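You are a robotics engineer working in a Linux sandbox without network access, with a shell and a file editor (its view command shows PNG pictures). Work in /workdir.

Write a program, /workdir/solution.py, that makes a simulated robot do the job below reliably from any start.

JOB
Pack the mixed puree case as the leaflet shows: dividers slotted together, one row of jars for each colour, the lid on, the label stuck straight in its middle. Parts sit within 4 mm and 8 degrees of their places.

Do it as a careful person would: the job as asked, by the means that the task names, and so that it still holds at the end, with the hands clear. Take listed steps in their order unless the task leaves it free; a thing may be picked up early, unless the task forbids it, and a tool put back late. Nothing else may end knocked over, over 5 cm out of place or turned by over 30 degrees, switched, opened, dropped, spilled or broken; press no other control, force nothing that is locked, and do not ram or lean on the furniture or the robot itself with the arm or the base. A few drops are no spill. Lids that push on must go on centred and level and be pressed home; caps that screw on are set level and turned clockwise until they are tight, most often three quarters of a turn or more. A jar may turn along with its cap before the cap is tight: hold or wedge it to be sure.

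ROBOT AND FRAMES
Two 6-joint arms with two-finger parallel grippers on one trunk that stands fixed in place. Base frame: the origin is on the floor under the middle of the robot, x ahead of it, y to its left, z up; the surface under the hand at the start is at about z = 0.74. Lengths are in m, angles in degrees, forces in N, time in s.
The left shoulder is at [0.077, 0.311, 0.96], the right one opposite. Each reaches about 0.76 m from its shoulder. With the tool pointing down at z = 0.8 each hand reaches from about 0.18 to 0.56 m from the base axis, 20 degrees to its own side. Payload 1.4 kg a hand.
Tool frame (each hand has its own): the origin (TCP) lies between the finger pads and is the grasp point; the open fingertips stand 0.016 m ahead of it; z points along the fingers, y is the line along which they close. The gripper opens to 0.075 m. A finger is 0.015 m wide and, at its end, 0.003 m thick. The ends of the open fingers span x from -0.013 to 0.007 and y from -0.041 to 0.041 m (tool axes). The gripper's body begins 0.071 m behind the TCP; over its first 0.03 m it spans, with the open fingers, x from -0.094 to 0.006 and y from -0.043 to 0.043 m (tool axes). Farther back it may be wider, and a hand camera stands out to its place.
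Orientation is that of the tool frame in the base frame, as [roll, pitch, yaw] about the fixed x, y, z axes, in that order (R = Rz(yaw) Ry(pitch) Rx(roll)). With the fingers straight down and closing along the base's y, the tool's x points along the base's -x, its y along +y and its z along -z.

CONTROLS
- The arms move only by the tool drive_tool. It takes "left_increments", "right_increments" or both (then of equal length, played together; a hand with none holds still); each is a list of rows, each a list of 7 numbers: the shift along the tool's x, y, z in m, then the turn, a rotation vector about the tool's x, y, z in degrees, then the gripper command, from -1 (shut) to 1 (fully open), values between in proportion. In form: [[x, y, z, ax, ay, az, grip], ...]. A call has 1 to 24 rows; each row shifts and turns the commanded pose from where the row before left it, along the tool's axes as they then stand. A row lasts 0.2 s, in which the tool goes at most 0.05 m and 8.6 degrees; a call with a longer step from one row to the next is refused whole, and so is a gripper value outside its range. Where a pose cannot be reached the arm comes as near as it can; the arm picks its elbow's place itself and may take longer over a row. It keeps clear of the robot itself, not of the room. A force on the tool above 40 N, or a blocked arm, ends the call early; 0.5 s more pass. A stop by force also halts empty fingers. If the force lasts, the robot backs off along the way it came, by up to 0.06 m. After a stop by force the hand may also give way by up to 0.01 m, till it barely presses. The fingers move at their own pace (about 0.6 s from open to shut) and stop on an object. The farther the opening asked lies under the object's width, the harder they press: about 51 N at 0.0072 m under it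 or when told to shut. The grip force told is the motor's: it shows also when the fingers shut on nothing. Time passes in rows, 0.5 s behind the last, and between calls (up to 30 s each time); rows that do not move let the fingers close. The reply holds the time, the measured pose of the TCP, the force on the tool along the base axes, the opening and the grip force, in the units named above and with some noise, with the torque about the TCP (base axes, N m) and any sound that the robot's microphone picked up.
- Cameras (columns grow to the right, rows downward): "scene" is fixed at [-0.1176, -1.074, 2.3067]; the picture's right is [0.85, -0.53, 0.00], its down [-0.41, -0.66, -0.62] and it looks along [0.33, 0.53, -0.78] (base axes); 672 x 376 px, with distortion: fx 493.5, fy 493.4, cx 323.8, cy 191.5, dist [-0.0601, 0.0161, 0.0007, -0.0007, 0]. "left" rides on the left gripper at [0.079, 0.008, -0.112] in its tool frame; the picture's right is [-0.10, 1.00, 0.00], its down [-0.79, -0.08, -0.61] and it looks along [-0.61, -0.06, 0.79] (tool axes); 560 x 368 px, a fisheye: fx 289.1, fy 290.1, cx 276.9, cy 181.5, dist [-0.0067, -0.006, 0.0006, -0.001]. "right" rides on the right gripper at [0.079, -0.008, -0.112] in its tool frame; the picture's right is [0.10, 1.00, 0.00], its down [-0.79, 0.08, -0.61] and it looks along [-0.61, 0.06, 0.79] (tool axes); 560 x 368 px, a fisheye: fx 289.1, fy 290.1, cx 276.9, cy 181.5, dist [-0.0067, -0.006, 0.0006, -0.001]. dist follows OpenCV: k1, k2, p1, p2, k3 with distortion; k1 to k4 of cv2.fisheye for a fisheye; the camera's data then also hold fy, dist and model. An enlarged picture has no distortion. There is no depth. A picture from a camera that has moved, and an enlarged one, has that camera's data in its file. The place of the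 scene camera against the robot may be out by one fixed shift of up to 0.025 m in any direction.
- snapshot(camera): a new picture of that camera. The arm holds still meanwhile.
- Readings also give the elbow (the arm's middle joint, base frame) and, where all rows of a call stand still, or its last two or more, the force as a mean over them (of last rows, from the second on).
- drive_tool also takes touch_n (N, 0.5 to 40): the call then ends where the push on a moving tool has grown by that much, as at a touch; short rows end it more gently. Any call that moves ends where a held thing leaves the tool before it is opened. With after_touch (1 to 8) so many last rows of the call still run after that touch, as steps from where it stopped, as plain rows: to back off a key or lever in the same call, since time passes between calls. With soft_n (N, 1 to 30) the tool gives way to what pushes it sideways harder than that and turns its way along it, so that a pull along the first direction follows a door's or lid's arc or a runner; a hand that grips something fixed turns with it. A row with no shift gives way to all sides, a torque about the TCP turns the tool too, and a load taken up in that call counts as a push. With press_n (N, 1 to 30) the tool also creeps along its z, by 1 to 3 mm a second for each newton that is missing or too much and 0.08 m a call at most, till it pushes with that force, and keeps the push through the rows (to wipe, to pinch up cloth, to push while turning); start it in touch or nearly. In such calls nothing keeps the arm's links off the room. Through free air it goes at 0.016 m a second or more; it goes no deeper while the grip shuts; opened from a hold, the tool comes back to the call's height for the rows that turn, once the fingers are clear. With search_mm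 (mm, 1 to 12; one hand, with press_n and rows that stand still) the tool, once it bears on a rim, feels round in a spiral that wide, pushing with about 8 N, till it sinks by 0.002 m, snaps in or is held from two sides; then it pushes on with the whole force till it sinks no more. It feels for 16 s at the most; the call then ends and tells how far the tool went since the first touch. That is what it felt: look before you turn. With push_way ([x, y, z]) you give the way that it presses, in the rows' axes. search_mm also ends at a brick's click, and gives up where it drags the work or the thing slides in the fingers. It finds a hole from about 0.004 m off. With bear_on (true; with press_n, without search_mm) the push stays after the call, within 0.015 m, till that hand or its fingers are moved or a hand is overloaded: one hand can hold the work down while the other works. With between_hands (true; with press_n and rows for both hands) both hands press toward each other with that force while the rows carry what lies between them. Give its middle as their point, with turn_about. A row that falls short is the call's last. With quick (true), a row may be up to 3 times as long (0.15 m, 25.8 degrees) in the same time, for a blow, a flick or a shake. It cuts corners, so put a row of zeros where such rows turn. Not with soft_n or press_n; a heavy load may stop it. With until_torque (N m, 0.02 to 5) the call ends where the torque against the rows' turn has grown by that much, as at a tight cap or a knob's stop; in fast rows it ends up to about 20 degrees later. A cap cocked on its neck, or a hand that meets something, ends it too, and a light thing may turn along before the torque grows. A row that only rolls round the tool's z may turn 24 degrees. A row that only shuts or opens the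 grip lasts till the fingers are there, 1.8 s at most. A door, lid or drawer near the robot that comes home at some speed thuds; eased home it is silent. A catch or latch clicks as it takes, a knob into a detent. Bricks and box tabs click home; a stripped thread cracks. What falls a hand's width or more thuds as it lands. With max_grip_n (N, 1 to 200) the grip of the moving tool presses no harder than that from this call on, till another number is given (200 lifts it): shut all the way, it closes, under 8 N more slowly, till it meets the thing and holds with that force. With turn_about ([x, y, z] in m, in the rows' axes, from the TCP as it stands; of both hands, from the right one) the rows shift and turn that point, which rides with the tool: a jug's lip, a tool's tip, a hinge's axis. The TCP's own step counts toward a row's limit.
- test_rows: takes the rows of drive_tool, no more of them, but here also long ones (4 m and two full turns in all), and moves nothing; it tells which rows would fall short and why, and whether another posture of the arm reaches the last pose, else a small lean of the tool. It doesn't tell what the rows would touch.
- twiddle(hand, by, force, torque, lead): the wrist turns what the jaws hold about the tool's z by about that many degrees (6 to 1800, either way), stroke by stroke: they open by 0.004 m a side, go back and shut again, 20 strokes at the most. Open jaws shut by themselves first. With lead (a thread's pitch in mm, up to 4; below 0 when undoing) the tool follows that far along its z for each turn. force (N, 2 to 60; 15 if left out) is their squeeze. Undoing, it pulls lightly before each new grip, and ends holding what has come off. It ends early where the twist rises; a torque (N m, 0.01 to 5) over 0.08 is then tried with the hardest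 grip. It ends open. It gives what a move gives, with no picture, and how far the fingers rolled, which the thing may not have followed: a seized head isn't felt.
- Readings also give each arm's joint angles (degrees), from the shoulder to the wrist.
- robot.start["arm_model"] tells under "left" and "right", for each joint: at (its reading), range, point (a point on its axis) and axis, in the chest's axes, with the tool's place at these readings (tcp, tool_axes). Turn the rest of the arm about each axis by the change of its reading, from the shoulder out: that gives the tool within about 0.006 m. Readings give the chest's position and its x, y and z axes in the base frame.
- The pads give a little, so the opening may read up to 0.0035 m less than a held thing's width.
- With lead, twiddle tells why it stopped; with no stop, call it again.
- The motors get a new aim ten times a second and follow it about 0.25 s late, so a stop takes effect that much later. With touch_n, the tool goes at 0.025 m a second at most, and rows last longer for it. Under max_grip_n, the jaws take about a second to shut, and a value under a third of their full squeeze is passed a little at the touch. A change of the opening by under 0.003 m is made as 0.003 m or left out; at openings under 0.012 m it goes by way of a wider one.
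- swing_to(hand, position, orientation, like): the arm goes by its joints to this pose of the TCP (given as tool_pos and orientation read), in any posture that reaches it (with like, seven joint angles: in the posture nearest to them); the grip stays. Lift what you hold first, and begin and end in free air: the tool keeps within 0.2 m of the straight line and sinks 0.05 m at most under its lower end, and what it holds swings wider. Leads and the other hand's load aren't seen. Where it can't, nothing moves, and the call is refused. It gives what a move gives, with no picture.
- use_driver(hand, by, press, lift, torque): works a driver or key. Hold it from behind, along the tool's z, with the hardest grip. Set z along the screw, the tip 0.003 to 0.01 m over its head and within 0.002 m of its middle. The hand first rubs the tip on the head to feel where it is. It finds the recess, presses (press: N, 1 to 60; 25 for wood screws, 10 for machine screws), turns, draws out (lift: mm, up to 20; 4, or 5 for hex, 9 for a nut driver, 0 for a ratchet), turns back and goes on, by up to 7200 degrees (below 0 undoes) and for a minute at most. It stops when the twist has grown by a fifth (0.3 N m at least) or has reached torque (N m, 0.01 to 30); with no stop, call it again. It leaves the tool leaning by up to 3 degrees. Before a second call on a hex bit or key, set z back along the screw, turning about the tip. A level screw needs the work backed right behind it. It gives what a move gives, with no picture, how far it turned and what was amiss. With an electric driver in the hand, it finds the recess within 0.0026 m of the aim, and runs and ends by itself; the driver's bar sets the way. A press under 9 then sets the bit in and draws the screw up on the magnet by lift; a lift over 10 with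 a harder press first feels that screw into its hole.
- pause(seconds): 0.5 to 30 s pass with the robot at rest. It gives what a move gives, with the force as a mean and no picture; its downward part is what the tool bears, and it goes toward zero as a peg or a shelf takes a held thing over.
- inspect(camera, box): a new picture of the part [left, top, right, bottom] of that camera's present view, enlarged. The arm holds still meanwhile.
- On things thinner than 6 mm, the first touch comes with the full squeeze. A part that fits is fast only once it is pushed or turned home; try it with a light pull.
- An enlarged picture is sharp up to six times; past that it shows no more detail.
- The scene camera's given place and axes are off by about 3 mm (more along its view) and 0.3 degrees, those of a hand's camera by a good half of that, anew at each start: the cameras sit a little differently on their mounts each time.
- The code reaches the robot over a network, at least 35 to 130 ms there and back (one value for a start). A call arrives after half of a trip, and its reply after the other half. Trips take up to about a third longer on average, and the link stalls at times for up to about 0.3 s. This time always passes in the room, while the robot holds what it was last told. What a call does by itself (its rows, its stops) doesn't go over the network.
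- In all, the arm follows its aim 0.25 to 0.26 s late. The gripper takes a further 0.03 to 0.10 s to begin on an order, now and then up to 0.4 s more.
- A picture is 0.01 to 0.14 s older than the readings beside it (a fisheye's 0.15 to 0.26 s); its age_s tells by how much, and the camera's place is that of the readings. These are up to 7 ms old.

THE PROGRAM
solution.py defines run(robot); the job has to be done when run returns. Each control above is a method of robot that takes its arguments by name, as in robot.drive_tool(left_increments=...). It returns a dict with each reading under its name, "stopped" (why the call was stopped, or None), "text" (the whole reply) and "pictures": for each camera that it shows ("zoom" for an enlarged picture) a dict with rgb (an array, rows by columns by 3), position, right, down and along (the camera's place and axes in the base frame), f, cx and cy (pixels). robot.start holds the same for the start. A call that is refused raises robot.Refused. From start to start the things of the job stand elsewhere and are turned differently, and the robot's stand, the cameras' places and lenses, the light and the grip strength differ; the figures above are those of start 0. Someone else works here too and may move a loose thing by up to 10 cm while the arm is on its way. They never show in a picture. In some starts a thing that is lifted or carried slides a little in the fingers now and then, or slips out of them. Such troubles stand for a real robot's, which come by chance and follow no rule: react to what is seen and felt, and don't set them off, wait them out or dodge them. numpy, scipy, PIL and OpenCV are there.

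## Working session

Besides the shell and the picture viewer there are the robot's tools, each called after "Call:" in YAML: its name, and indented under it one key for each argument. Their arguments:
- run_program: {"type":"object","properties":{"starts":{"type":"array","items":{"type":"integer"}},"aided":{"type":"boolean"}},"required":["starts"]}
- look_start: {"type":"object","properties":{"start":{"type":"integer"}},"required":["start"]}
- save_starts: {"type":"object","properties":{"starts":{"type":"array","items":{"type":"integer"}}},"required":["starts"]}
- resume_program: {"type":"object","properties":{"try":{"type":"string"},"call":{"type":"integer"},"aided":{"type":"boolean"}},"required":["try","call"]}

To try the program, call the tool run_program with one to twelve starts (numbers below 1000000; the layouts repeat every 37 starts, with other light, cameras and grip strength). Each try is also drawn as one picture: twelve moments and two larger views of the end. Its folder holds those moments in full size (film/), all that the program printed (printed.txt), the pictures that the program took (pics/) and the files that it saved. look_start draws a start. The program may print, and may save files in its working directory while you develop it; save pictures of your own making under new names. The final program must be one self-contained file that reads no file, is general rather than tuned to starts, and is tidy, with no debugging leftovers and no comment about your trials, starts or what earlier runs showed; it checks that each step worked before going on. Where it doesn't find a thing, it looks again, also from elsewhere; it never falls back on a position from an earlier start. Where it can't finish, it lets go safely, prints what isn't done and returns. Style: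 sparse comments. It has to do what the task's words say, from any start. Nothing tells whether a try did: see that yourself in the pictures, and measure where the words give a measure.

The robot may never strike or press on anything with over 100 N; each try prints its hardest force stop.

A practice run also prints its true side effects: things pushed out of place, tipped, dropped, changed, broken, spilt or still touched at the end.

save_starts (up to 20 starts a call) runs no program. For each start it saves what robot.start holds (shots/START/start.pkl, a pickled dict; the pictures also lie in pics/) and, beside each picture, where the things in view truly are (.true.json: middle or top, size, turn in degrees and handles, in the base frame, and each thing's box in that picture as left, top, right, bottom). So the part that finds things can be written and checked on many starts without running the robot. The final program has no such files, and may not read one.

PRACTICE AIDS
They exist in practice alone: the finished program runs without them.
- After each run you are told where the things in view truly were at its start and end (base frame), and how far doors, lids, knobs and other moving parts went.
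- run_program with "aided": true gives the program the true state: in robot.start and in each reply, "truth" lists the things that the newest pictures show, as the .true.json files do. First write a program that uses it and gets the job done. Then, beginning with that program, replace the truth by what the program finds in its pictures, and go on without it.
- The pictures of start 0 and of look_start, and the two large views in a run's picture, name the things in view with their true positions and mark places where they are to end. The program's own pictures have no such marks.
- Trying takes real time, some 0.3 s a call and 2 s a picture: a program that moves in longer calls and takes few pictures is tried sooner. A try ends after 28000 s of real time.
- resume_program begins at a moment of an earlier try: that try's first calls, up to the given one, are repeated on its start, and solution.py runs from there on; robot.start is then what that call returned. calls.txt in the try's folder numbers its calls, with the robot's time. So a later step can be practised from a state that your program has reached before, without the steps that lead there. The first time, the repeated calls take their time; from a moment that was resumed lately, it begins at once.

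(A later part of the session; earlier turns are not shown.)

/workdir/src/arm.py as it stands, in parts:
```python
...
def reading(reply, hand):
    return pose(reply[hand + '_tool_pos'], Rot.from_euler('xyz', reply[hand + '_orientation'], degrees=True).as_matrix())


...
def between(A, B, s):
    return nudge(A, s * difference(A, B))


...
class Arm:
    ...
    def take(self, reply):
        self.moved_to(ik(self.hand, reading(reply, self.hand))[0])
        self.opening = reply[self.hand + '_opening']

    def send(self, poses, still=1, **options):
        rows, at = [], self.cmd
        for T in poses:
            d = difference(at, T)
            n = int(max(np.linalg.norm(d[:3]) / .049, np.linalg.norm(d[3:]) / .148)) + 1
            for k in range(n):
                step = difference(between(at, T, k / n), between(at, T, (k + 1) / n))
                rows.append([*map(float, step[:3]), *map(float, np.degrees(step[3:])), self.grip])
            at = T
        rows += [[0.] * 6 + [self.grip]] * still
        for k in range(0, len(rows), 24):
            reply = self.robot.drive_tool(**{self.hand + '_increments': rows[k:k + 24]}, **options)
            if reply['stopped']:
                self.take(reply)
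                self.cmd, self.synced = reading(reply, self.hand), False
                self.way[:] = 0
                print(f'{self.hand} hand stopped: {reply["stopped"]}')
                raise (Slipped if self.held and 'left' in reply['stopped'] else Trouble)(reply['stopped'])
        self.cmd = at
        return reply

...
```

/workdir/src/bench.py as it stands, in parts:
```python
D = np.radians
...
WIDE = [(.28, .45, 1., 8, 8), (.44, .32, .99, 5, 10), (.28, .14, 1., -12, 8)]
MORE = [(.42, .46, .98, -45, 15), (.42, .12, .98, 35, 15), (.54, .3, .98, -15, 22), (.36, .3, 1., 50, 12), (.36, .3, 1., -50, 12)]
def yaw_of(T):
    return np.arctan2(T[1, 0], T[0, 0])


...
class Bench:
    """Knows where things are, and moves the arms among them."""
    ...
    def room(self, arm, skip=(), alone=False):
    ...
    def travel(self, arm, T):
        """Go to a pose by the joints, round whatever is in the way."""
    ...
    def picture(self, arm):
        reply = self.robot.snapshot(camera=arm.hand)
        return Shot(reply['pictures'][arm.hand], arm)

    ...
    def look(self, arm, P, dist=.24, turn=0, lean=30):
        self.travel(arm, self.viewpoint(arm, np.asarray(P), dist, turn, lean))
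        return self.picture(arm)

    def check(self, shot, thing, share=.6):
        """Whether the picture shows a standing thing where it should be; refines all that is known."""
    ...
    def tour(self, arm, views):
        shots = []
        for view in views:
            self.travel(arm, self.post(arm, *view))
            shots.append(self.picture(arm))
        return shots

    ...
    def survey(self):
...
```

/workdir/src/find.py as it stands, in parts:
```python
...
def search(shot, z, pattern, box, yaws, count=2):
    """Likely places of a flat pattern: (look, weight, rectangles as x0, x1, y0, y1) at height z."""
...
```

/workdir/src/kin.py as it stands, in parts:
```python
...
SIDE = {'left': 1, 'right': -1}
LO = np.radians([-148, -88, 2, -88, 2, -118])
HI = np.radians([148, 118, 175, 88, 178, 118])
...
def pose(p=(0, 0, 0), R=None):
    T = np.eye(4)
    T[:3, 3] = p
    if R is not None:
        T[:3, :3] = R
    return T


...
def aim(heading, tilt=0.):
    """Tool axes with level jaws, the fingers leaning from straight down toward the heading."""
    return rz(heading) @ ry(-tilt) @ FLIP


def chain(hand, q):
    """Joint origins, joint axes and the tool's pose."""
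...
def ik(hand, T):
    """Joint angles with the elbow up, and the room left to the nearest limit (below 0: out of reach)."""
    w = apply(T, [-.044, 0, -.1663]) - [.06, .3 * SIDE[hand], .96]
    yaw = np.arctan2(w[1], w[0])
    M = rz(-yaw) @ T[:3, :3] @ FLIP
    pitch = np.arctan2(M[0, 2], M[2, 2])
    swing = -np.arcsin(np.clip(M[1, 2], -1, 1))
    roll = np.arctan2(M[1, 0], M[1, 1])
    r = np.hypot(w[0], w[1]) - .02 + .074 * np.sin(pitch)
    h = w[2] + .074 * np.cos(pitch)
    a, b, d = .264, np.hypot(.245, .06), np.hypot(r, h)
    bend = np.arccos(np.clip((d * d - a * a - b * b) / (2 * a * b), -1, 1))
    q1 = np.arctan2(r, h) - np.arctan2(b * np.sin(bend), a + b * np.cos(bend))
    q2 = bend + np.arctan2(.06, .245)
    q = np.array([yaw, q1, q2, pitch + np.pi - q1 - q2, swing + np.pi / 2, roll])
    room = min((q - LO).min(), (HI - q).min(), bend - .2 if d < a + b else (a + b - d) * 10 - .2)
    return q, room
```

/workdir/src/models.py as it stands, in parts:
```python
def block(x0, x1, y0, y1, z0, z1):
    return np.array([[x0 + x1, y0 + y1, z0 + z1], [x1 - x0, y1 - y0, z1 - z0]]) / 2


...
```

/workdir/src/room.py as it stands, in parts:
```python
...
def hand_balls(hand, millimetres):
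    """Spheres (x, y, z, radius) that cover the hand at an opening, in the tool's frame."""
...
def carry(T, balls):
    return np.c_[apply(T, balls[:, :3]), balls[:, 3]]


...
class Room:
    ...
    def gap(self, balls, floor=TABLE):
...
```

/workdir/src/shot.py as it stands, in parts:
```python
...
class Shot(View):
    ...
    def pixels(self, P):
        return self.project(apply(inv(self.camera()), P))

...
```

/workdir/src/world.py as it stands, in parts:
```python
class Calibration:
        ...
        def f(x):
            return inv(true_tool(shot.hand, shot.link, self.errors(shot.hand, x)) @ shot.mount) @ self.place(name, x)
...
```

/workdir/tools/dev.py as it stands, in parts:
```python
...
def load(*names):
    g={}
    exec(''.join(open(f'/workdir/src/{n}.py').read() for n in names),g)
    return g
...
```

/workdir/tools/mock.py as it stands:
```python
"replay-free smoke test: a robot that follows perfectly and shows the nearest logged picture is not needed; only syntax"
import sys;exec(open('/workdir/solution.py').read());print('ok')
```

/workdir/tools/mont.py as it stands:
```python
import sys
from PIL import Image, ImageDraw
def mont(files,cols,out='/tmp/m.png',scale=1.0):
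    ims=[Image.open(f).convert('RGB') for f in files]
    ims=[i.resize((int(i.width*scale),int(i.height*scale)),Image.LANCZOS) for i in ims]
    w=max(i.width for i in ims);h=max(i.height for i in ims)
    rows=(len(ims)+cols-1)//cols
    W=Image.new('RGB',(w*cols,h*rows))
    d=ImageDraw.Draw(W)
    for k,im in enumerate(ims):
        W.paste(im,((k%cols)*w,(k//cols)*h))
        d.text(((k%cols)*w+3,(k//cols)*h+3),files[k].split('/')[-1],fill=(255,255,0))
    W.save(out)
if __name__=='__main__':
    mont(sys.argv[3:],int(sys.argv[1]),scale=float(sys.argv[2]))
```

```bash
cd /workdir && cat src/room.py src/bench.py src/x1.py src/dbg.py
```

```text
@lru_cache(None)
def hand_balls(hand, millimetres):
    """Spheres (x, y, z, radius) that cover the hand at an opening, in the tool's frame."""
    levels, backs, thicks = np.array(FINGER[::-1]).T
    balls = []
    for z in (.016, .012, .007, .002, -.003, -.009, -.016, -.024, -.033, -.043, -.053, -.063):
        back, thick = np.interp(z, levels, backs), np.interp(z, levels, thicks)
        for s in np.linspace(0, 1, 3 + int(-back / .012)):
            balls += [[.006 + s * (back - .006), side * (millimetres / 2000 + y), z, 0]
                      for side in (1, -1) for y in (0, thick * (1 - .4 * s))]
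    balls += [[x, y, z, .008] for x in np.linspace(-.086, -.002, 7) for y in np.linspace(-.038, .038, 7) for z in (-.077, -.095)]
    balls += [[x, .008 * SIDE[hand], z, r] for x, z, r in ((.079, -.112, .016), (.088, -.124, .018), (.06, -.13, .014),
                                                          (.04, -.135, .014), (.02, -.135, .014))]
    return np.array(balls + [[-.044, 0, -.125, .04], [-.044, 0, -.166, .04]])


def outline_balls(solids):
    """Points on the edges of some blocks."""
    points = []
    for centre, half in solids:
        for axis in range(3):
            line = np.linspace(-1, 1, int(half[axis] / .006) + 2)
            points += [centre + half * np.roll([s, u, v], axis) for s in line for u in (1, -1) for v in (1, -1)]
    return np.c_[points, np.zeros(len(points))]


def carry(T, balls):
    return np.c_[apply(T, balls[:, :3]), balls[:, 3]]


def arm_balls(hand, q):
    origins = chain(hand, q)[0]
    points = [a + s * (b - a) for a, b, n in ((origins[2], origins[3], 6), (origins[3], origins[4], 2))
              for s in np.linspace(0, 1, n)]
    return np.c_[points, np.full(len(points), .042)]


class Room:
    """What stands around a hand: blocks, jars and the other arm."""

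    def __init__(self, blocks, jars, balls):
        self.turns = np.array([T[:3, :3] for T, _ in blocks])
        self.centres = np.array([apply(T, solid[0]) for T, solid in blocks])
        self.halves = np.array([solid[1] for _, solid in blocks])
        self.jars, self.balls = np.reshape(jars, (-1, 3)), balls

    def gap(self, balls, floor=TABLE):
        P, r = balls[:, :3], balls[:, 3]
        gaps = [(P[:, 2] - r).min() - floor]
        d = abs((P - self.centres[:, None]) @ self.turns) - self.halves[:, None]
        gaps.append((np.linalg.norm(np.maximum(d, 0), axis=2) + np.minimum(d.max(2), 0) - r).min())
        low = P[:, 2] - r < .87
        if len(self.jars) and low.any():
            d = P[low] - self.jars[:, None]
            for radius, height in ((.0255, .052), (.022, .068)):
                out, up = np.hypot(d[..., 0], d[..., 1]) - radius, d[..., 2] - height
                gaps.append((np.hypot(np.maximum(out, 0), np.maximum(up, 0)) + np.minimum(np.maximum(out, up), 0) - r[low]).min())
        if len(self.balls):
            gaps.append((cdist(P[::3], self.balls[:, :3]) - r[::3, None] - self.balls[:, 3]).min() - .025)
        return min(gaps)


D = np.radians
ROUGH = np.diag([.007, .007, .01, .04, .04, .05]) ** 2
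WIDE = [(.28, .45, 1., 8, 8), (.44, .32, .99, 5, 10), (.28, .14, 1., -12, 8)]
MORE = [(.42, .46, .98, -45, 15), (.42, .12, .98, 35, 15), (.54, .3, .98, -15, 22), (.36, .3, 1., 50, 12), (.36, .3, 1., -50, 12)]


def yaw_of(T):
    return np.arctan2(T[1, 0], T[0, 0])


def radial(hand, P):
    return np.arctan2(P[1] - .3 * SIDE[hand], P[0] - .06)


def raised(T, by):
    return shifted(T, [0, 0, by])


class Bench:
    """Knows where things are, and moves the arms among them."""

    def __init__(self, robot):
        self.robot = robot
        self.arms = {hand: Arm(robot, hand) for hand in SIDE}
        self.left, self.right = self.arms['left'], self.arms['right']
        self.cal = Calibration(self.arms)
        self.strips = [Strip(i) for i in range(5)]
        self.case, self.rack, self.lid, self.label = Case(), Rack(self.strips), Lid(), Label()
        self.jars, self.standing, self.packed, self.walls = [], [], {}, []

    def where(self, thing):
        if thing in self.packed:
            return self.where(self.case) @ self.packed[thing]
        if thing in self.rack.strips:
            return self.where(self.rack) @ thing.in_rack
        return self.cal.place(thing.name)

    def stand(self, thing, T, spread=.008):
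        self.cal.put(thing.name, pose([*T[:2, 3], thing.z], T[:3, :3]), spread, height=thing.lift)
        if thing not in self.standing:
            self.standing.append(thing)

    def other(self, arm):
        return self.left if arm is self.right else self.right

    def room(self, arm, skip=(), alone=False):
        things = self.standing + list(self.packed) + (self.rack.strips if self.rack in self.standing else [])
        things = [(t, self.where(t)) for t in things if t not in skip]
        blocks = [(T, s) for t, T in things if not isinstance(t, Jar) for s in t.solids] + self.walls
        blocks.append((pose(), block(-.3, .09, -.2, .2, 0, 1.6)))
        other = self.other(arm)
        balls = [] if alone else np.r_[self.balls(other, other.link())[::4], arm_balls(other.hand, other.link())]
        return Room(blocks, [T[:3, 3] for t, T in things if isinstance(t, Jar)], balls)

    def balls(self, arm, q):
        own = hand_balls(arm.hand, round(arm.opening * 1000))
        if arm.held:
            own = np.r_[own, carry(arm.in_hand, outline_balls(arm.held.solids))]
        return np.r_[carry(true_tool(arm.hand, q, arm.err), own), arm_balls(arm.hand, q)]

    def fits(self, arm, room, T, opening, margin):
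        return room.gap(carry(T, hand_balls(arm.hand, round(opening * 1000)))) > margin

    def travel(self, arm, T):
        """Go to a pose by the joints, round whatever is in the way."""
        if not arm.synced:
            arm.sync()
        (b, space), a, A = arm.solve(T), arm.link(), arm.tool()
        if space < -.05:
            raise Trouble('a pose is out of reach')
        room = self.room(arm)
        need = min(.02, room.gap(self.balls(arm, a)) - .002, room.gap(self.balls(arm, b)) - .002)
        yaw = (a[0] + b[0]) / 2
        hub = pose([.06 + .34 * np.cos(yaw), .3 * SIDE[arm.hand] + .34 * np.sin(yaw), .98], aim(yaw, .4))
        best = None
        for vias in ([], [raised(A, .04), raised(T, .04)], [hub], [raised(A, .04), hub, raised(T, .04)],
                     [raised(A, .08), hub, raised(T, .08)]):
            stops = [a] + [q for q, space in map(arm.solve, vias) if space > 0] + [b]
            path = []
            for p, q in zip(stops, stops[1:]):
                far = np.linalg.norm(fk(arm.hand, q)[:3, 3] - fk(arm.hand, p)[:3, 3])
                n = int(max(abs(q - p).max() / .09, far / .03)) + 2
                s = np.arange(1, n + 1) / n
                path += [p + (q - p) * k for k in .5 * s + .5 * s * s * (3 - 2 * s)]
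            gap = min(room.gap(self.balls(arm, q)) for q in path)
            if best is None or gap > best[0]:
                best = gap, path
            if gap >= need:
                break
        if best[0] < min(need, .004) - .002:
            raise Trouble('there is no free way for the arm')
        arm.follow(best[1], still=2)

    def post(self, arm, x, y, z, heading, tilt):
        side = SIDE[arm.hand]
        return pose([x, y * side, z], aim(D(heading) * side, D(tilt)))

    def park(self, arm):
        T = self.post(arm, *WIDE[0])
        if np.linalg.norm(arm.tool()[:3, 3] - T[:3, 3]) > .03:
            self.travel(arm, T)

    def picture(self, arm):
        reply = self.robot.snapshot(camera=arm.hand)
        return Shot(reply['pictures'][arm.hand], arm)

    def viewpoint(self, arm, P, dist, turn, lean):
        """A free pose that shows a point from about that distance, side and slant."""
        room = self.room(arm)
        options = sorted((abs(dl) / 20 + abs(k * turn) / 40 + abs(dd) / .06, dl, k, dd) for dl in range(-15, 40, 5)
                         for k in (0, .25, .5, .75, 1) for dd in (0, -.04, .04, .08, .14, .2))
        for _, dl, k, dd in options:
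            h, l = radial(arm.hand, P) + D(turn * (1 - k)), D(lean + dl)
            R = aim(h, l - D(22))
            eye = P - (dist + dd) * np.array([np.sin(l) * np.cos(h), np.sin(l) * np.sin(h), -np.cos(l)])
            T = pose(eye - R @ arm.mount[:3, 3], R)
            q, space = ik(arm.hand, T)
            if space > .08 and min(T[2, 3], eye[2] - .01) > .855 and room.gap(self.balls(arm, q)) > .025:
                return T
        raise Trouble('there is nowhere to look from')

    def look(self, arm, P, dist=.24, turn=0, lean=30):
        self.travel(arm, self.viewpoint(arm, np.asarray(P), dist, turn, lean))
        return self.picture(arm)

    def check(self, shot, thing, share=.6):
        """Whether the picture shows a standing thing where it should be; refines all that is known."""
        T, cov = self.cal.expect(shot, thing.name)
        fit = fit_thing(shot, thing, T, 2 * cov)
        ok = bool(fit) and fit['share'] > share and fit['odd'] < 5
        LOG('check', shot.hand, thing.name, fit)
        if ok:
            self.cal.learn(shot, thing.name, fit)
        return ok

    def spot(self, thing, shots, box=(.1, .95, -.8, .7), share=.7):
        """Find a thing anew in some pictures."""
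        found = [(v, T, shot) for shot in shots for v, T in search(shot, thing.level, thing.pattern, box, D(thing.yaws))]
        for value, T, shot in sorted(found, key=lambda f: -f[0])[:4]:
            T = pose([*T[:2, 3], thing.z], T[:3, :3])
            fit = fit_thing(shot, thing, inv(shot.camera()) @ T, ROUGH) if value > thing.likely else None
            LOG('spot', shot.hand, thing.name, fit, value, T)
            if fit and fit['share'] > share:
                self.stand(thing, T, .03)
                self.cal.learn(shot, thing.name, fit)
                return True
        return False

    def seek(self, arm, thing, shots=(), **options):
        """Find a thing in the given pictures, else from other places."""
        if self.spot(thing, shots, **options):
            return
        for view in WIDE + MORE:
            self.travel(arm, self.post(arm, *view))
            if self.spot(thing, [self.picture(arm)], **options):
                return
        raise Trouble(f'the {thing.name} is not to be seen')

    def tour(self, arm, views):
        shots = []
        for view in views:
            self.travel(arm, self.post(arm, *view))
            shots.append(self.picture(arm))
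        return shots

    def circle(self, arm, thing, views):
        shots = []
        for turn, lean, dist in views:
            shots.append(self.look(arm, [*self.where(thing)[:2, 3], thing.level], dist, turn, lean))
            if not self.check(shots[-1], thing):
                self.seek(arm, thing, shots[-1:])
        return shots

    def count_jars(self, shots):
        """List the jars that stand on the table."""
        self.standing = [t for t in self.standing if not isinstance(t, Jar)]
        for colour in Jar.MIX:
            free = [jar for jar in self.jars if jar.colour == colour and jar not in self.packed]
            for value, p, _ in find_jars(shots, colour, 10):
                covered = any((abs(apply(inv(self.where(t)), [*p, 0])[:2]) < [.125, .095]).all()
                              for t in (self.lid, self.case) if t in self.standing)
                if free and value > .45 and not covered:
                    self.stand(free[0], pose([*p, TABLE]))
                    near = sorted(shots, key=lambda s: np.linalg.norm(s.camera()[:2, 3] - p))
                    if sum(self.check(shot, free[0], .65) for shot in near):
                        free.pop(0)
                    else:
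                        self.standing.remove(free[0])
        return all(jar in self.standing or jar in self.packed for jar in self.jars)

    def survey(self):
        left, right = self.left, self.right
        self.jars = [Jar(colour, i) for colour in Jar.MIX for i in range(4)]
        seen_left = self.tour(left, WIDE[:1])
        wide = self.tour(right, WIDE)
        self.seek(right, self.case, wide)
        close = self.circle(right, self.case, [(0, 28, .26), (55, 28, .24), (-50, 28, .24), (0, 48, .22), (15, 20, .19)])
        for shot in wide:
            self.check(shot, self.case)
        self.seek(right, self.rack, wide)
        close += self.circle(right, self.rack, [(0, 30, .22)])
        self.seek(right, self.lid, wide + close[-1:])
        self.park(right)
        seen_left += self.tour(left, WIDE[1:])
        seen_left += self.circle(left, self.case, [(0, 45, .28), (-40, 45, .28), (35, 35, .26)])
        for shot in seen_left[:3]:
            self.check(shot, self.case)
        seen_left += self.tour(left, MORE[:2])
        shots = wide + close + seen_left
        if not self.count_jars(shots):
            shots += self.tour(left, MORE[2:])
            self.count_jars(shots)
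        self.shots = shots


class Job(Bench):
    def seat(self, strip):
        c = self.case
        if strip.long:
            return pose([0, (strip.index - .5) * c.PITCH, c.FLOOR + strip.h])
        return pose([(strip.index - 3) * c.PITCH, 0, c.FLOOR + strip.h], rz(np.pi / 2))

    def plan_strip(self, strip):
        arm = self.right
        room = self.room(arm, [strip], alone=True)
        start, end = self.where(strip), self.where(self.case) @ self.seat(strip)
        options = []
        for tilt in range(0, 61, 5):
            for back in (0, .0285, .057, .085) if strip.long else (0, .057):
                G = pose([-back, 0, -.017], aim(0, D(tilt))) @ pose([.001, 0, -.016])
                picks, puts = [[(min(ik(arm.hand, raised(T @ F @ G, z))[1] for z in (0, .085)), F) for F in (pose(), pose(R=rz(np.pi)))]
                               for T in (start, end)]
                (a, A), (b, B) = max(picks, key=lambda x: x[0]), max(puts, key=lambda x: x[0])
                if min(a, b) > .04:
                    options.append((abs(tilt - 13) / 15 + back / .04 + .1 / a + .1 / b, A @ G, B @ inv(A)))
        for _, G, F in sorted(options, key=lambda o: o[0]):
            if self.fits(arm, room, start @ G, .02, .003) and self.fits(arm, room, end @ F @ G, .012, .003):
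                return G, self.seat(strip) @ F
        raise Trouble('no reach')

    def do_strip(self, strip):
        arm = self.right
        G, seat = self.plan_strip(strip)
        LOG('plan', strip.name, G, seat)
        arm.fingers(.075)
        shot = self.look(arm, self.where(strip)[:3, 3], .2, 0, 28)
        self.check(shot, self.rack, .4)
        arm.fingers(.02)
        T = self.where(strip) @ G
        self.travel(arm, raised(T, .035))
        self.picture(arm)
        arm.line(T, .008)
        LOG('at grip', arm.miss(T)[0] * 1e3)
        arm.settle(T, .0012)
        LOG('width', arm.fingers(0, 40, 4))
        arm.held, arm.in_hand = strip, inv(arm.tool()) @ self.where(strip)
        LOG('in hand', difference(inv(G), arm.in_hand) * 1e3)
        self.rack.strips.remove(strip)
        self.picture(arm)
        arm.line(raised(arm.tool(), .09), .012)
        self.picture(arm)
        goal = lambda z: raised(self.where(self.case) @ seat, z) @ inv(arm.in_hand)
        self.travel(arm, goal(.09))
        self.check(self.picture(arm), self.case)
        P = self.where(self.case)[:3, 3] + [0, 0, .09]
        self.check(self.look(self.left, P, .3, -20, 55), self.case, .4)
        z = .075 if strip.long else .074
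        arm.line(goal(z), .005)
        LOG('hover', arm.miss(goal(z))[0] * 1e3, arm.settle(goal(z), .0008), arm.miss(goal(z))[0] * 1e3)
        self.picture(arm), self.picture(self.left)
        for z in (.064, .052, .04, .02, .001):
            arm.line(goal(z), .005)
            LOG('down', z, arm.miss(goal(z))[0] * 1e3)
            if z in (.064, .04):
                self.picture(arm), self.picture(self.left)
            if arm.miss(goal(z))[0][2] < -.008:
                break
        arm.fingers(.014)
        arm.held = None
        self.packed[strip] = seat
        arm.line(raised(arm.tool(), .07), .012)
        self.picture(self.left)


def run(robot):
    job = Job(robot)
    job.survey()
    for t in job.standing:
        LOG(t.name, job.where(t))
    job.park(job.left)
    for strip in job.strips:
        job.do_strip(strip)
    job.right.fingers(.075)
    job.look(job.right, job.where(job.case)[:3, 3] + [0, 0, .05], .22, 0, 20)


import pickle, traceback
np.set_printoptions(precision=1, suppress=True, linewidth=200)
SHOTS = []
def LOG(*a):
    out = []
    for x in a:
        if isinstance(x, dict): out.append('n%d/%d odd%.1f d%s %s' % (x['count'], x['seen'].sum(), x['odd'], x['shift'][:3] * 1e3, np.degrees(x['shift'][3:])))
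        elif isinstance(x, np.ndarray) and x.shape == (4, 4): out.append('(%.4f %.4f %.4f|%s)' % (*x[:3, 3], Rot.from_matrix(x[:3, :3]).as_euler('xyz', degrees=True)))
        elif isinstance(x, (float, np.floating)): out.append('%.4g' % x)
        else: out.append(str(x))
    if a[0] == 'check' and a[3] is None: return
    with open('log.txt', 'a') as f: f.write('#%d ' % len(SHOTS) + ' '.join(out) + '\n')
_pic = Bench.picture
def _picture(self, arm):
    s = _pic(self, arm)
    SHOTS.append(dict(tag='', hand=arm.hand, pic=s.pic, opening=arm.opening, link=s.link, mount=arm.mount, err=arm.err.copy(),
                      held={h: (a.held.name, a.tool() @ a.in_hand) for h, a in self.arms.items() if a.held},
                      things={t.name: self.where(t) for t in self.standing + list(self.packed)}))
    return s
Bench.picture = _picture
_init = Shot.__init__
def _shot(self, pic, arm):
    _init(self, pic, arm); self.pic = pic
Shot.__init__ = _shot
_run = run
def run(robot):
    try: _run(robot)
    except Exception: LOG(traceback.format_exc()); print(traceback.format_exc()[-600:])
    pickle.dump(dict(log=SHOTS, truth=robot.start.get('truth')), open('log.pkl', 'wb'))
```

View /workdir/start0/pics/000_scene.png

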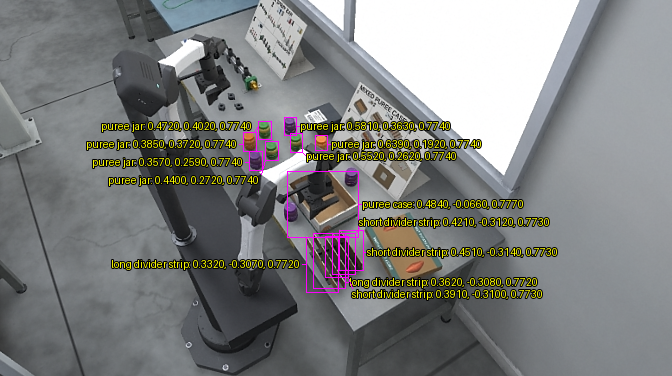

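```bash
cd /workdir && cat tools/dev.py tools/reach.py tools/t_body.py tools/build.sh; cat src/xh.py; ls runs | tail -30; ls runs/011_start14
```

```text
import sys,pickle,json,glob
import numpy as np,cv2
from PIL import Image
np.set_printoptions(precision=3,suppress=True,linewidth=200)
def load(*names):
    g={}
    exec(''.join(open(f'/workdir/src/{n}.py').read() for n in names),g)
    return g
def grid(ims,cols,out='/tmp/m.png',scale=1):
    ims=[cv2.resize(i,None,fx=scale,fy=scale,interpolation=cv2.INTER_AREA if scale<1 else cv2.INTER_CUBIC) if scale!=1 else i for i in ims]
    ims=[np.dstack([i]*3) if i.ndim==2 else i for i in ims]
    h=max(i.shape[0] for i in ims);w=max(i.shape[1] for i in ims)
    W=np.zeros((h*((len(ims)+cols-1)//cols),w*cols,3),np.uint8)
    for k,i in enumerate(ims): W[k//cols*h:k//cols*h+i.shape[0],k%cols*w:k%cols*w+i.shape[1]]=np.clip(i,0,255)
    Image.fromarray(W).save(out)
def dots(im,uv,col=(255,0,255),s=1):
    for u,v in np.asarray(uv).reshape(-1,2):
        u=int(round((u+.5)*s-.5));v=int(round((v+.5)*s-.5))
        if 0<=u<im.shape[1] and 0<=v<im.shape[0]: im[v:v+2,u:u+2]=col
    return im
class FakeArm:
    def __init__(s,hand,mount): s.hand,s.mount,s.err,s.q,s.play,s.opening=hand,mount,np.zeros(24),np.zeros(6),np.zeros(6),.075
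    def moved_to(s,q): pass
def shots(g,path):
    L=pickle.load(open(path,'rb'));arms={};out=[]
    for e in L['log']:
        a=arms.setdefault(e['hand'],FakeArm(e['hand'],e['mount']));a.opening=e['opening'];a.q=e['link']
        s=g['Shot'](e['pic'],a);s.tag=e['tag'];out.append(s)
    return arms,out,L.get('truth')
import sys;sys.path.insert(0,'tools')
from dev import *
g=load('kin');globals().update(g);D=np.radians
def truth(s):
    t=json.load(open(f'/workdir/shots/{s}/pics/000_scene.true.json'))
    return t if isinstance(t,list) else t['things']
def best(hand,P,yaw,offs,tilts):
    out=None
    for tilt in tilts:
        for hd in (yaw,yaw+np.pi):
            for o in offs:
                p=np.array(P)-o*np.array([np.cos(hd),np.sin(hd),0])
                r=min(ik(hand,pose(p+[0,0,z],aim(hd,D(tilt))))[1] for z in (0,.085))
                if r>.05: return tilt,o
    return None
if __name__=='__main__':
  for s in range(20):
    t=truth(s);c=t[0];Tc=pose(c['centre'][:2]+[.74],rz(D(c['yaw'])));y=D(c['yaw'])
    row=[]
    for v in (-.0285,.0285): row.append(best('right',apply(Tc,[0,v,.052]),y,(.0285,),(10,0,20,30,40,50,60)))
    for u in (-.057,0,.057): row.append(best('right',apply(Tc,[u,0,.054]),y+np.pi/2,(0,.05),(10,0,20,30,40,50,60)))
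    rk=[best('right',k['centre'][:2]+[.796],D(k['yaw']),(0,),(10,0,20,30,40,50,60)) for k in t[1:6]]
    print(s,c['centre'][:2],c['yaw'],row,'rack',[r and r[0] for r in rk],t[1]['centre'][:2])
from cal import *
import re
g=load('kin','view','track','shot','arm','world','find','models','room');globals().update(g)
L=pickle.load(open('/workdir/runs/013_start13/log.pkl','rb'))
def feats(T):
    q=ik('right',T)[0];cam=apply(T,[.079,-.008,-.112])
    r=np.hypot(cam[0]-.06,cam[1]+.3);up=max(cam[2]-.97,.9-cam[2],0)
    return np.hypot(r,up),np.degrees(q[2])
rows=[]
for T,q,A,t in L:
    F=np.array([feats(between(A,T,s)) for s in np.linspace(.2,1,9)])
    rows.append((F[:,0].min(),F[:,1].max(),'body' in t,T,q,t))
print('ok but near');
for d,j,b,T,q,t in rows:
    if not b and (d<.1 or j>155): print('%.3f %d'%(d,j),apply(T,[.079,-.008,-.112]),np.degrees(q).round())
print('bad but far')
for d,j,b,T,q,t in rows:
    if b and d>.1 and j<155: print('%.3f %d'%(d,j),apply(T,[.079,-.008,-.112]),T[:3,3],np.degrees(q).round(),t[75:170])
#!/bin/bash
cd /workdir/src; cat $(for n in "$@"; do echo $n.py; done) > ../solution.py
import pickle
D=np.radians
def run(robot):
    arms={h:Arm(robot,h) for h in SIDE}
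    for a in arms.values(): a.sync()
    a=arms['right'];arms['left'].line(pose([.28,.5,.98],aim(.3,.15)))
    rng=np.random.default_rng(0);log=[]
    def test(T):
        d=difference(a.cmd,T)
        return robot.test_rows(right_increments=[[*map(float,d[:3]),*map(float,np.degrees(d[3:])),1]])['text']
    for y0,z0 in ((-.3,.86),(-.08,.9),(-.45,.95)):
        a.line(pose([.4,y0,z0+.04],aim(np.arctan2(y0+.3,.34),.4)))
        n=0
        while n<130:
            p=[rng.uniform(.14,.36),y0+rng.uniform(-.12,.15),rng.uniform(.78,1.02)]
            T=pose(p,aim(np.arctan2(p[1]+.3,p[0]-.06)+rng.uniform(-1.6,1.6),rng.uniform(0,1.1)))
            q,room=ik('right',T)
            if room<.05: continue
            n+=1;log.append((T,q,a.cmd.copy(),test(T)))
    T=pose([.2,-.3,.83],aim(0,.26))
    a.line(pose([.34,-.3,.9],aim(0,.26)))
    r=a.send([between(a.cmd,T,s) for s in np.linspace(.1,1,10)],2)
    print({k:v for k,v in r.items() if k in('stopped','text')})
    pickle.dump(log,open('log.pkl','wb'))
002_start1
003_start7
004_start18
005_start7
006_start0
006_start14
006_start9
007_start14
008_start3
009_start0
009_start1
009_start10
009_start11
009_start13
009_start14
009_start15
009_start19
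009_start2
009_start3
009_start5
009_start8
010_start1
010_start13
010_start14
010_start15
010_start3
010_start8
011_start14
012_start14
013_start13
calls.txt
film
film.png
log.pkl
log.txt
pics
printed.txt
solution.py
```

```bash
cd /workdir/tools && cat > t_body2.py <<'EOF'
from dev import *
g=load('kin','view','track','shot','arm','world','find','models','room');globals().update(g)
L=pickle.load(open('/workdir/runs/013_start13/log.pkl','rb'))
B=hand_balls('right',75)
def seg(P,a,b):
    s=np.clip((P-a)@(b-a)/((b-a)@(b-a)),0,1);return np.linalg.norm(P-a-s[:,None]*(b-a),axis=1)
def feats(T):
    q=ik('right',T)[0];o=chain('right',q)[0];b=carry(T,B);P,r=b[:,:3],b[:,3]
    base=(seg(P,np.array([.06,-.3,.89]),np.array([.06,-.3,.98]))-r).min()
    upper=(seg(P,o[1],o[2])-r).min()
    post=(np.hypot(P[:,0],P[:,1])-r).min()
    front=(P[:,0]-r).min()
    return base,upper,post,front
rows=[]
for T,q,A,t in L:
    F=np.array([feats(between(A,T,s)) for s in np.linspace(.1,1,10)])
    rows.append((*F.min(0),'body' in t,'fall short' in t or 'short' in t,T,q,t))
R=np.array([r[:5] for r in rows],float)
print(len(R),R[:,4].sum())
import collections
print(collections.Counter(re.sub(r'[-\d.]+','#',r[-1])[:160] for r in rows).most_common(6)) if (re:=__import__('re')) else 0
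ok=R[:,4]==0
for i,n in enumerate(['base','upper','post','front']): print(n,np.sort(R[ok,i])[:10])
for tb,tu,tp in ((.09,.05,.17),(.08,.06,.17),(.1,.07,.18),(.11,.07,.19)):
    pred=(R[:,0]<tb)|(R[:,1]<tu)|(R[:,2]<tp)
    print(tb,tu,tp,'missed',(~pred&~ok).sum(),'false',(pred&ok).sum())
pred=(R[:,0]<.09)|(R[:,1]<.05)|(R[:,2]<.17)
for r,p in zip(rows,pred):
    if r[4] and not p: print(np.array(r[:4]),r[6][:3,3],np.degrees(r[7]).round())
EOF
python3 t_body2.py
```

```text
390 81.0
[('every row is in reach', 309), ("right hand would fall short: row # (row #: the arm would meet the robot's body; short by # m and # degrees; no clear posture reaches the last pose from here; it", 47), ("right hand would fall short: row # (row #: the arm would meet the robot's body; short by # m and # degrees; no clear posture reaches the last pose from here)", 32), ("right hand would fall short: row # (row #: the arm would meet the robot's body; short by # m and # degrees; another posture of the arm reaches the last pose)", 2)]
base [0.051 0.052 0.052 0.059 0.062 0.065 0.071 0.071 0.071 0.072]
upper [0.033 0.043 0.043 0.05  0.053 0.055 0.055 0.058 0.058 0.06 ]
post [0.001 0.022 0.035 0.047 0.059 0.069 0.096 0.103 0.109 0.119]
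front [-0.019 -0.001  0.003  0.004  0.009  0.015  0.016  0.017  0.018  0.019]
0.09 0.05 0.17 missed 14 false 53
0.08 0.06 0.17 missed 17 false 52
0.1 0.07 0.18 missed 10 false 64
0.11 0.07 0.19 missed 6 false 89
[0.105 0.086 0.244 0.158] [ 0.233 -0.183  0.801] [  9. -10. 171.  -9. 133.  52.]
[0.099 0.082 0.338 0.116] [ 0.239 -0.313  0.836] [-27. -26. 162.  26. 127.  62.]
[0.091 0.091 0.195 0.136] [ 0.205 -0.265  0.814] [  28.  -11.  155.   43.   63. -105.]
[0.114 0.094 0.347 0.141] [ 0.287 -0.304  0.813] [-18. -14. 170. -12. 123.  36.]
[0.12  0.121 0.185 0.113] [ 0.187 -0.165  0.81 ] [ 37.  -7. 153.  32. 115.  84.]
[0.127 0.118 0.231 0.135] [ 0.305 -0.186  0.845] [ 39. -15. 166. -18.  60. -25.]
[0.114 0.105 0.395 0.082] [ 0.24  -0.399  0.782] [-66.  12. 166.  -7. 150.  80.]
[0.146 0.132 0.365 0.16 ] [ 0.212 -0.441  0.787] [-13.  11. 153.  21.  39. -97.]
[0.12  0.113 0.387 0.102] [ 0.144 -0.467  0.855] [ -33.   -1.  143.   56.   43. -115.]
[0.149 0.145 0.434 0.082] [ 0.2   -0.453  0.812] [-63.   6. 142.  43. 123. 109.]
[0.093 0.09  0.364 0.057] [ 0.17  -0.393  0.832] [-32. -15. 153.  39.  93.  43.]
[0.098 0.089 0.353 0.119] [ 0.189 -0.393  0.853] [-27. -19. 149.  49.  97.  82.]
[0.108 0.097 0.411 0.009] [ 0.15  -0.49   0.803] [-72. -10. 160.   8. 109.  38.]
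[0.101 0.104 0.326 0.141] [ 0.282 -0.39   0.791] [-14.  -5. 171. -27.  74. -18.]
```

```bash
cd /workdir/tools && cat > t_body2.py <<'EOF'
from dev import *
g=load('kin','view','track','shot','arm','world','find','models','room');globals().update(g)
L=pickle.load(open('/workdir/runs/013_start13/log.pkl','rb'))
B=hand_balls('right',75)
def seg(P,a,b):
    s=np.clip((P-a)@(b-a)/((b-a)@(b-a)),0,1);return np.linalg.norm(P-a-s[:,None]*(b-a),axis=1)
def feats(T):
    q=ik('right',T)[0];o=chain('right',q)[0];b=carry(T,B);P,r=b[:,:3],b[:,3]
    base=(np.hypot(P[:,0]-.06,P[:,1]+.3)-r).min()
    d=np.maximum(abs(P[:,:2]-[0,0])-[0,.06],0)
    post=(np.linalg.norm(d,axis=1)-r).min()
    return base,-np.degrees(q[2]),post
rows=[]
for T,q,A,t in L:
    F=np.array([feats(between(A,T,s)) for s in np.linspace(.1,1,10)])
    rows.append((*F.min(0),'body' in t,T,q,t))
R=np.array([r[:4] for r in rows],float)
ok=R[:,3]==0
for tb in (.09,.1,.11,.12):
  for tj in (150,155,160):
    for tp in (.12,.15):
        pred=(R[:,0]<tb)|(-R[:,1]>tj)|(R[:,2]<tp)
        print(tb,tj,tp,'missed',(~pred&~ok).sum(),'false',(pred&ok).sum())
pred=(R[:,0]<.11)|(-R[:,1]>155)|(R[:,2]<.12)
for r,p in zip(rows,pred):
    if r[3] and not p: print(np.array(r[:3]),r[4][:3,3],np.degrees(r[5]).round(),r[6][95:150])
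EOF
python3 t_body2.py
```

```text
0.09 150 0.12 missed 7 false 74
0.09 150 0.15 missed 3 false 88
0.09 155 0.12 missed 10 false 60
0.09 155 0.15 missed 5 false 74
0.09 160 0.12 missed 11 false 48
0.09 160 0.15 missed 6 false 62
0.1 150 0.12 missed 6 false 80
0.1 150 0.15 missed 2 false 93
0.1 155 0.12 missed 8 false 66
0.1 155 0.15 missed 3 false 79
0.1 160 0.12 missed 9 false 55
0.1 160 0.15 missed 4 false 68
0.11 150 0.12 missed 6 false 89
0.11 150 0.15 missed 2 false 102
0.11 155 0.12 missed 8 false 79
0.11 155 0.15 missed 3 false 92
0.11 160 0.12 missed 8 false 70
0.11 160 0.15 missed 3 false 83
0.12 150 0.12 missed 4 false 101
0.12 150 0.15 missed 1 false 111
0.12 155 0.12 missed 5 false 91
0.12 155 0.15 missed 2 false 101
0.12 160 0.12 missed 5 false 85
0.12 160 0.15 missed 2 false 95
[   0.117 -152.534    0.143] [ 0.187 -0.165  0.81 ] [ 37.  -7. 153.  32. 115.  84.] m and 12.0 degrees; no clear posture reaches the last p
[   0.248 -119.436    0.125] [0.29  0.007 0.799] [ 70.  36. 110.  33.  36. -88.]  and 18.0 degrees; no clear posture reaches the last po
[   0.246 -103.194    0.126] [0.209 0.004 0.849] [ 69.  26. 102.  50.  91.  44.] m and 2.0 degrees; no clear posture reaches the last po
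[   0.227 -105.923    0.131] [0.194 0.032 0.823] [ 68.  29. 104.  38.  90.  -3.] m and 3.0 degrees; no clear posture reaches the last po
[   0.119 -132.745    0.148] [ 0.192 -0.153  0.873] [ 54.  -3. 133.  50.  90.  27.] m and 3.0 degrees; no clear posture reaches the last po
[   0.13  -153.249    0.321] [ 0.212 -0.441  0.787] [-13.  11. 153.  21.  39. -97.] m and 3.0 degrees; no clear posture reaches the last po
[   0.12  -143.032    0.342] [ 0.144 -0.467  0.855] [ -33.   -1.  143.   56.   43. -115.] m and 6.0 degrees; no clear posture reaches the last po
[   0.149 -141.79     0.381] [ 0.2   -0.453  0.812] [-63.   6. 142.  43. 123. 109.] m and 7.0 degrees; no clear posture reaches the last po
```

```bash
cd /workdir && python3 - <<'EOF'
import re
def sub(f,a,b):
    s=open(f).read();assert a in s,(f,a);open(f,'w').write(s.replace(a,b,1))
sub('src/kin.py',"room = min((q - LO).min(), (HI - q).min(), bend - .2 if d < a + b else (a + b - d) * 10 - .2)",
"room = min((q - LO).min(), (HI - q).min(), FOLDED - q2, bend - .2 if d < a + b else (a + b - d) * 10 - .2)")
sub('src/kin.py',"FLIP =","FOLDED = np.radians(155)\nFLIP =")
sub('src/arm.py',"""            if reply['stopped']:
                self.take(reply)
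                self.cmd, self.synced = reading(reply, self.hand), False
                self.way[:] = 0
                print(f'{self.hand} hand stopped: {reply["stopped"]}')
                raise (Slipped if self.held and 'left' in reply['stopped'] else Trouble)(reply['stopped'])
""","""            why = reply['stopped'] or ('out of reach' in reply['text'] and 'a pose is out of reach')
            if why:
                self.take(reply)
                self.cmd, self.synced = reading(reply, self.hand), False
                self.way[:] = 0
                LOG('stopped', self.hand, reply['text'][:600])
                raise (Slipped if self.held and 'left' in why else Trouble)(why)
""")
sub('src/room.py',"class Room:",'''def body_gap(hand, balls):
    """How far a hand keeps from its own shoulder and from the robot's post."""
    x, y, _, r = balls.T
    shoulder = np.hypot(x - .06, y - .3 * SIDE[hand]) - .085
    return (np.minimum(shoulder, np.hypot(x, np.maximum(abs(y) - .06, 0)) - .135) - r).min()


class Room:''')
sub('src/bench.py','''    def fits(self, arm, room, T, opening, margin):
        return room.gap(carry(T, hand_balls(arm.hand, round(opening * 1000)))) > margin
''','''    def gap(self, arm, room, q):
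        balls = self.balls(arm, q)
        return min(room.gap(balls), body_gap(arm.hand, balls[:-8]))

    def fits(self, arm, room, T, opening, margin):
        balls = carry(T, hand_balls(arm.hand, round(opening * 1000)))
        return room.gap(balls) > margin and body_gap(arm.hand, balls) > .01
''')
s=open('src/bench.py').read()
s=s.replace("room.gap(self.balls(arm, a))","self.gap(arm, room, a)").replace("room.gap(self.balls(arm, b))","self.gap(arm, room, b)").replace("room.gap(self.balls(arm, q))","self.gap(arm, room, q)")
open('src/bench.py','w').write(s)
EOF
cat > src/x2.py <<'EOF'


def run(robot):
    job = Bench(robot)
    left = job.left
    shots = job.tour(left, WIDE + MORE[:3])
    found = sorted([(v, T, k) for k, shot in enumerate(shots) for v, T in search(shot, .815, LABEL_PATTERN, (.3, .95, 0, .7), D(job.label.yaws))], key=lambda f: -f[0])
    for v, T, k in found[:4]:
        LOG('label', v, T, k)
    P = np.array([*found[0][1][:2, 3], .815])
    yaw = yaw_of(found[0][1]) + np.pi / 2
    job.look(left, P, .18, 0, 25)
    for turn, back, tilt, z in ((0, .09, 70, .86), (50, .08, 65, .87), (-50, .08, 65, .87)):
        h = yaw + D(turn)
        T = pose([P[0] - .03 - back * np.cos(h), P[1] - back * np.sin(h), z], aim(h, D(tilt)))
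        if ik('left', T)[1] > 0:
            job.walls = [(pose(), block(0, .01, 0, .01, 0, .01))]
            job.travel(left, T)
            s = job.picture(left)
            u, v = s.pixels(P)
            robot.inspect(camera='left', box=[int(np.clip(u - 84, 0, 392)), int(np.clip(v - 55, 0, 258)), int(np.clip(u - 84, 0, 392)) + 168, int(np.clip(v - 55, 0, 258)) + 110])
EOF
tools/build.sh kin view track shot arm world find models room bench x2 dbg && python3 tools/mock.py
```

```text
ok
```

Call:
run_program:
  starts: [14]
  aided: true

```text
start 14: the program ran to its end; ended at 38 s after 20 calls; force stops 0; side effects: none; picture: runs/014_start14/film.png
truly, at the start (base frame, m): puree case middle [0.401, -0.051, 0.777], turned -88.0 degrees; long divider strip middle [0.24, -0.299, 0.772], turned -100.0 degrees; long divider strip middle [0.269, -0.304, 0.772], turned -100.0 degrees; short divider strip middle [0.299, -0.309, 0.773], turned -100.0 degrees; short divider strip middle [0.328, -0.315, 0.773], turned -100.0 degrees; short divider strip middle [0.358, -0.32, 0.773], turned -100.0 degrees; puree jar middle [0.432, 0.235, 0.774], turned -135.0 degrees; puree jar middle [0.337, 0.394, 0.774], turned -156.0 degrees; puree jar middle [0.287, 0.53, 0.774], turned -69.0 degrees; puree jar middle [0.248, -0.021, 0.774], turned 36.0 degrees; puree jar middle [0.393, 0.506, 0.774], turned 81.0 degrees; puree jar middle [0.605, 0.104, 0.774], turned -173.0 degrees; puree jar middle [0.342, 0.314, 0.774], turned 10.0 degrees; puree jar middle [0.272, 0.166, 0.774], turned -146.0 degrees; puree jar middle [0.447, 0.347, 0.774], turned 121.0 degrees; puree jar middle [0.487, 0.491, 0.774], turned 0.0 degrees
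truly, at the end (base frame, m): puree case middle [0.401, -0.051, 0.777], turned -88.0 degrees; long divider strip middle [0.24, -0.299, 0.772], turned -100.0 degrees; long divider strip middle [0.269, -0.304, 0.772], turned -100.0 degrees; short divider strip middle [0.299, -0.309, 0.773], turned -100.0 degrees; short divider strip middle [0.328, -0.315, 0.773], turned -100.0 degrees; short divider strip middle [0.358, -0.32, 0.773], turned -100.0 degrees; puree jar middle [0.432, 0.235, 0.774], turned -135.0 degrees; puree jar middle [0.337, 0.394, 0.774], turned -156.0 degrees; puree jar middle [0.287, 0.53, 0.774], turned -69.0 degrees; puree jar middle [0.248, -0.021, 0.774], turned 36.0 degrees; puree jar middle [0.393, 0.506, 0.774], turned 81.0 degrees; puree jar middle [0.605, 0.104, 0.774], turned -173.0 degrees; puree jar middle [0.342, 0.314, 0.774], turned 10.0 degrees; puree jar middle [0.272, 0.166, 0.774], turned -146.0 degrees; puree jar middle [0.447, 0.347, 0.774], turned 121.0 degrees; puree jar middle [0.487, 0.491, 0.774], turned 0.0 degrees
```

```bash
cd /workdir && cat runs/014_start14/log.txt; ls runs/014_start14/pics/*.png
```

```text
#6 label 0.7265 (0.5640 0.3930 0.7400|[ 0.  0. -6.]) 3
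#6 label 0.6986 (0.5580 0.3690 0.7400|[   0.    0. -180.]) 2
#6 label 0.5666 (0.5640 0.3660 0.7400|[   0.    0. -180.]) 1
#6 label 0.5322 (0.5550 0.4890 0.7400|[   0.    0. -174.]) 3
runs/014_start14/pics/000_left.png
runs/014_start14/pics/000_right.png
runs/014_start14/pics/000_scene.png
runs/014_start14/pics/003_left.png
runs/014_start14/pics/006_left.png
runs/014_start14/pics/008_left.png
runs/014_start14/pics/011_left.png
runs/014_start14/pics/015_left.png
runs/014_start14/pics/018_left.png
runs/014_start14/pics/020_left.png
runs/014_start14/pics/024_left.png
runs/014_start14/pics/025_zoom.png
```

```bash
cd /workdir && P=runs/014_start14/pics; python3 tools/mont.py 2 1 $P/011_left.png $P/020_left.png $P/024_left.png $P/025_zoom.png
```

```text
(no output)
```

View /tmp/m.png

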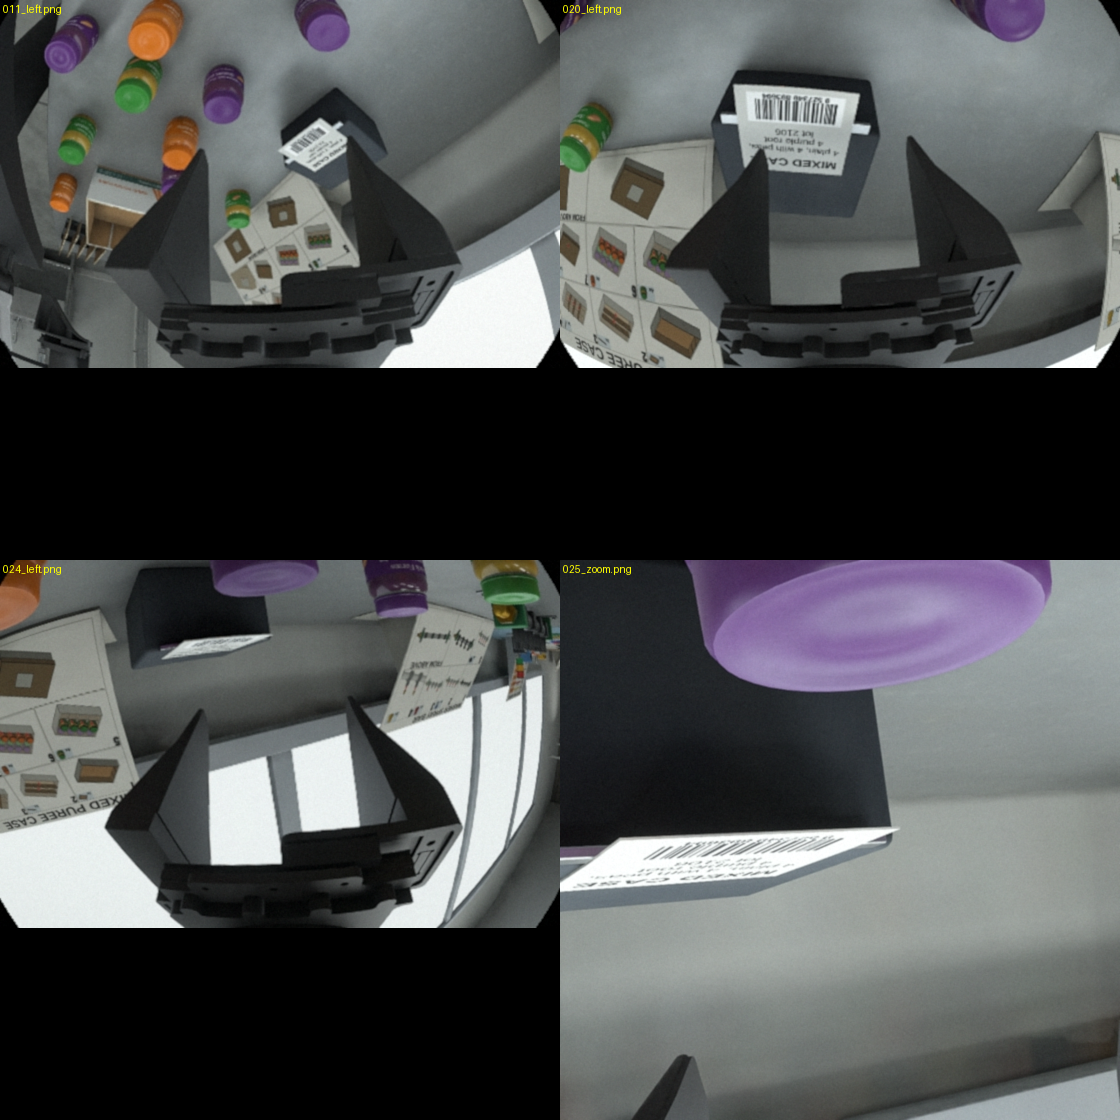

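```bash
cd /workdir && cat > src/x2.py <<'EOF'


def run(robot):
    job = Bench(robot)
    left = job.left
    job.survey()
    shots = [s for s in job.shots if s.hand == 'left']
    found = sorted([(v, T, k) for k, shot in enumerate(shots) for v, T in search(shot, .815, LABEL_PATTERN, (.3, .95, 0, .7), D(job.label.yaws))], key=lambda f: -f[0])
    for v, T, k in found[:4]:
        LOG('label', v, T, k)
    P = np.array([*found[0][1][:2, 3], .815])
    for turn, lean, dist in ((0, 25, .18), (45, 35, .18), (-45, 35, .18), (0, 55, .2), (60, 55, .2)):
        shot = job.look(left, P, dist, turn, lean)
        for jar in job.jars:
            if jar in job.standing:
                job.check(shot, jar)
EOF
tools/build.sh kin view track shot arm world find models room bench x2 dbg && python3 tools/mock.py
```

```text
ok
```

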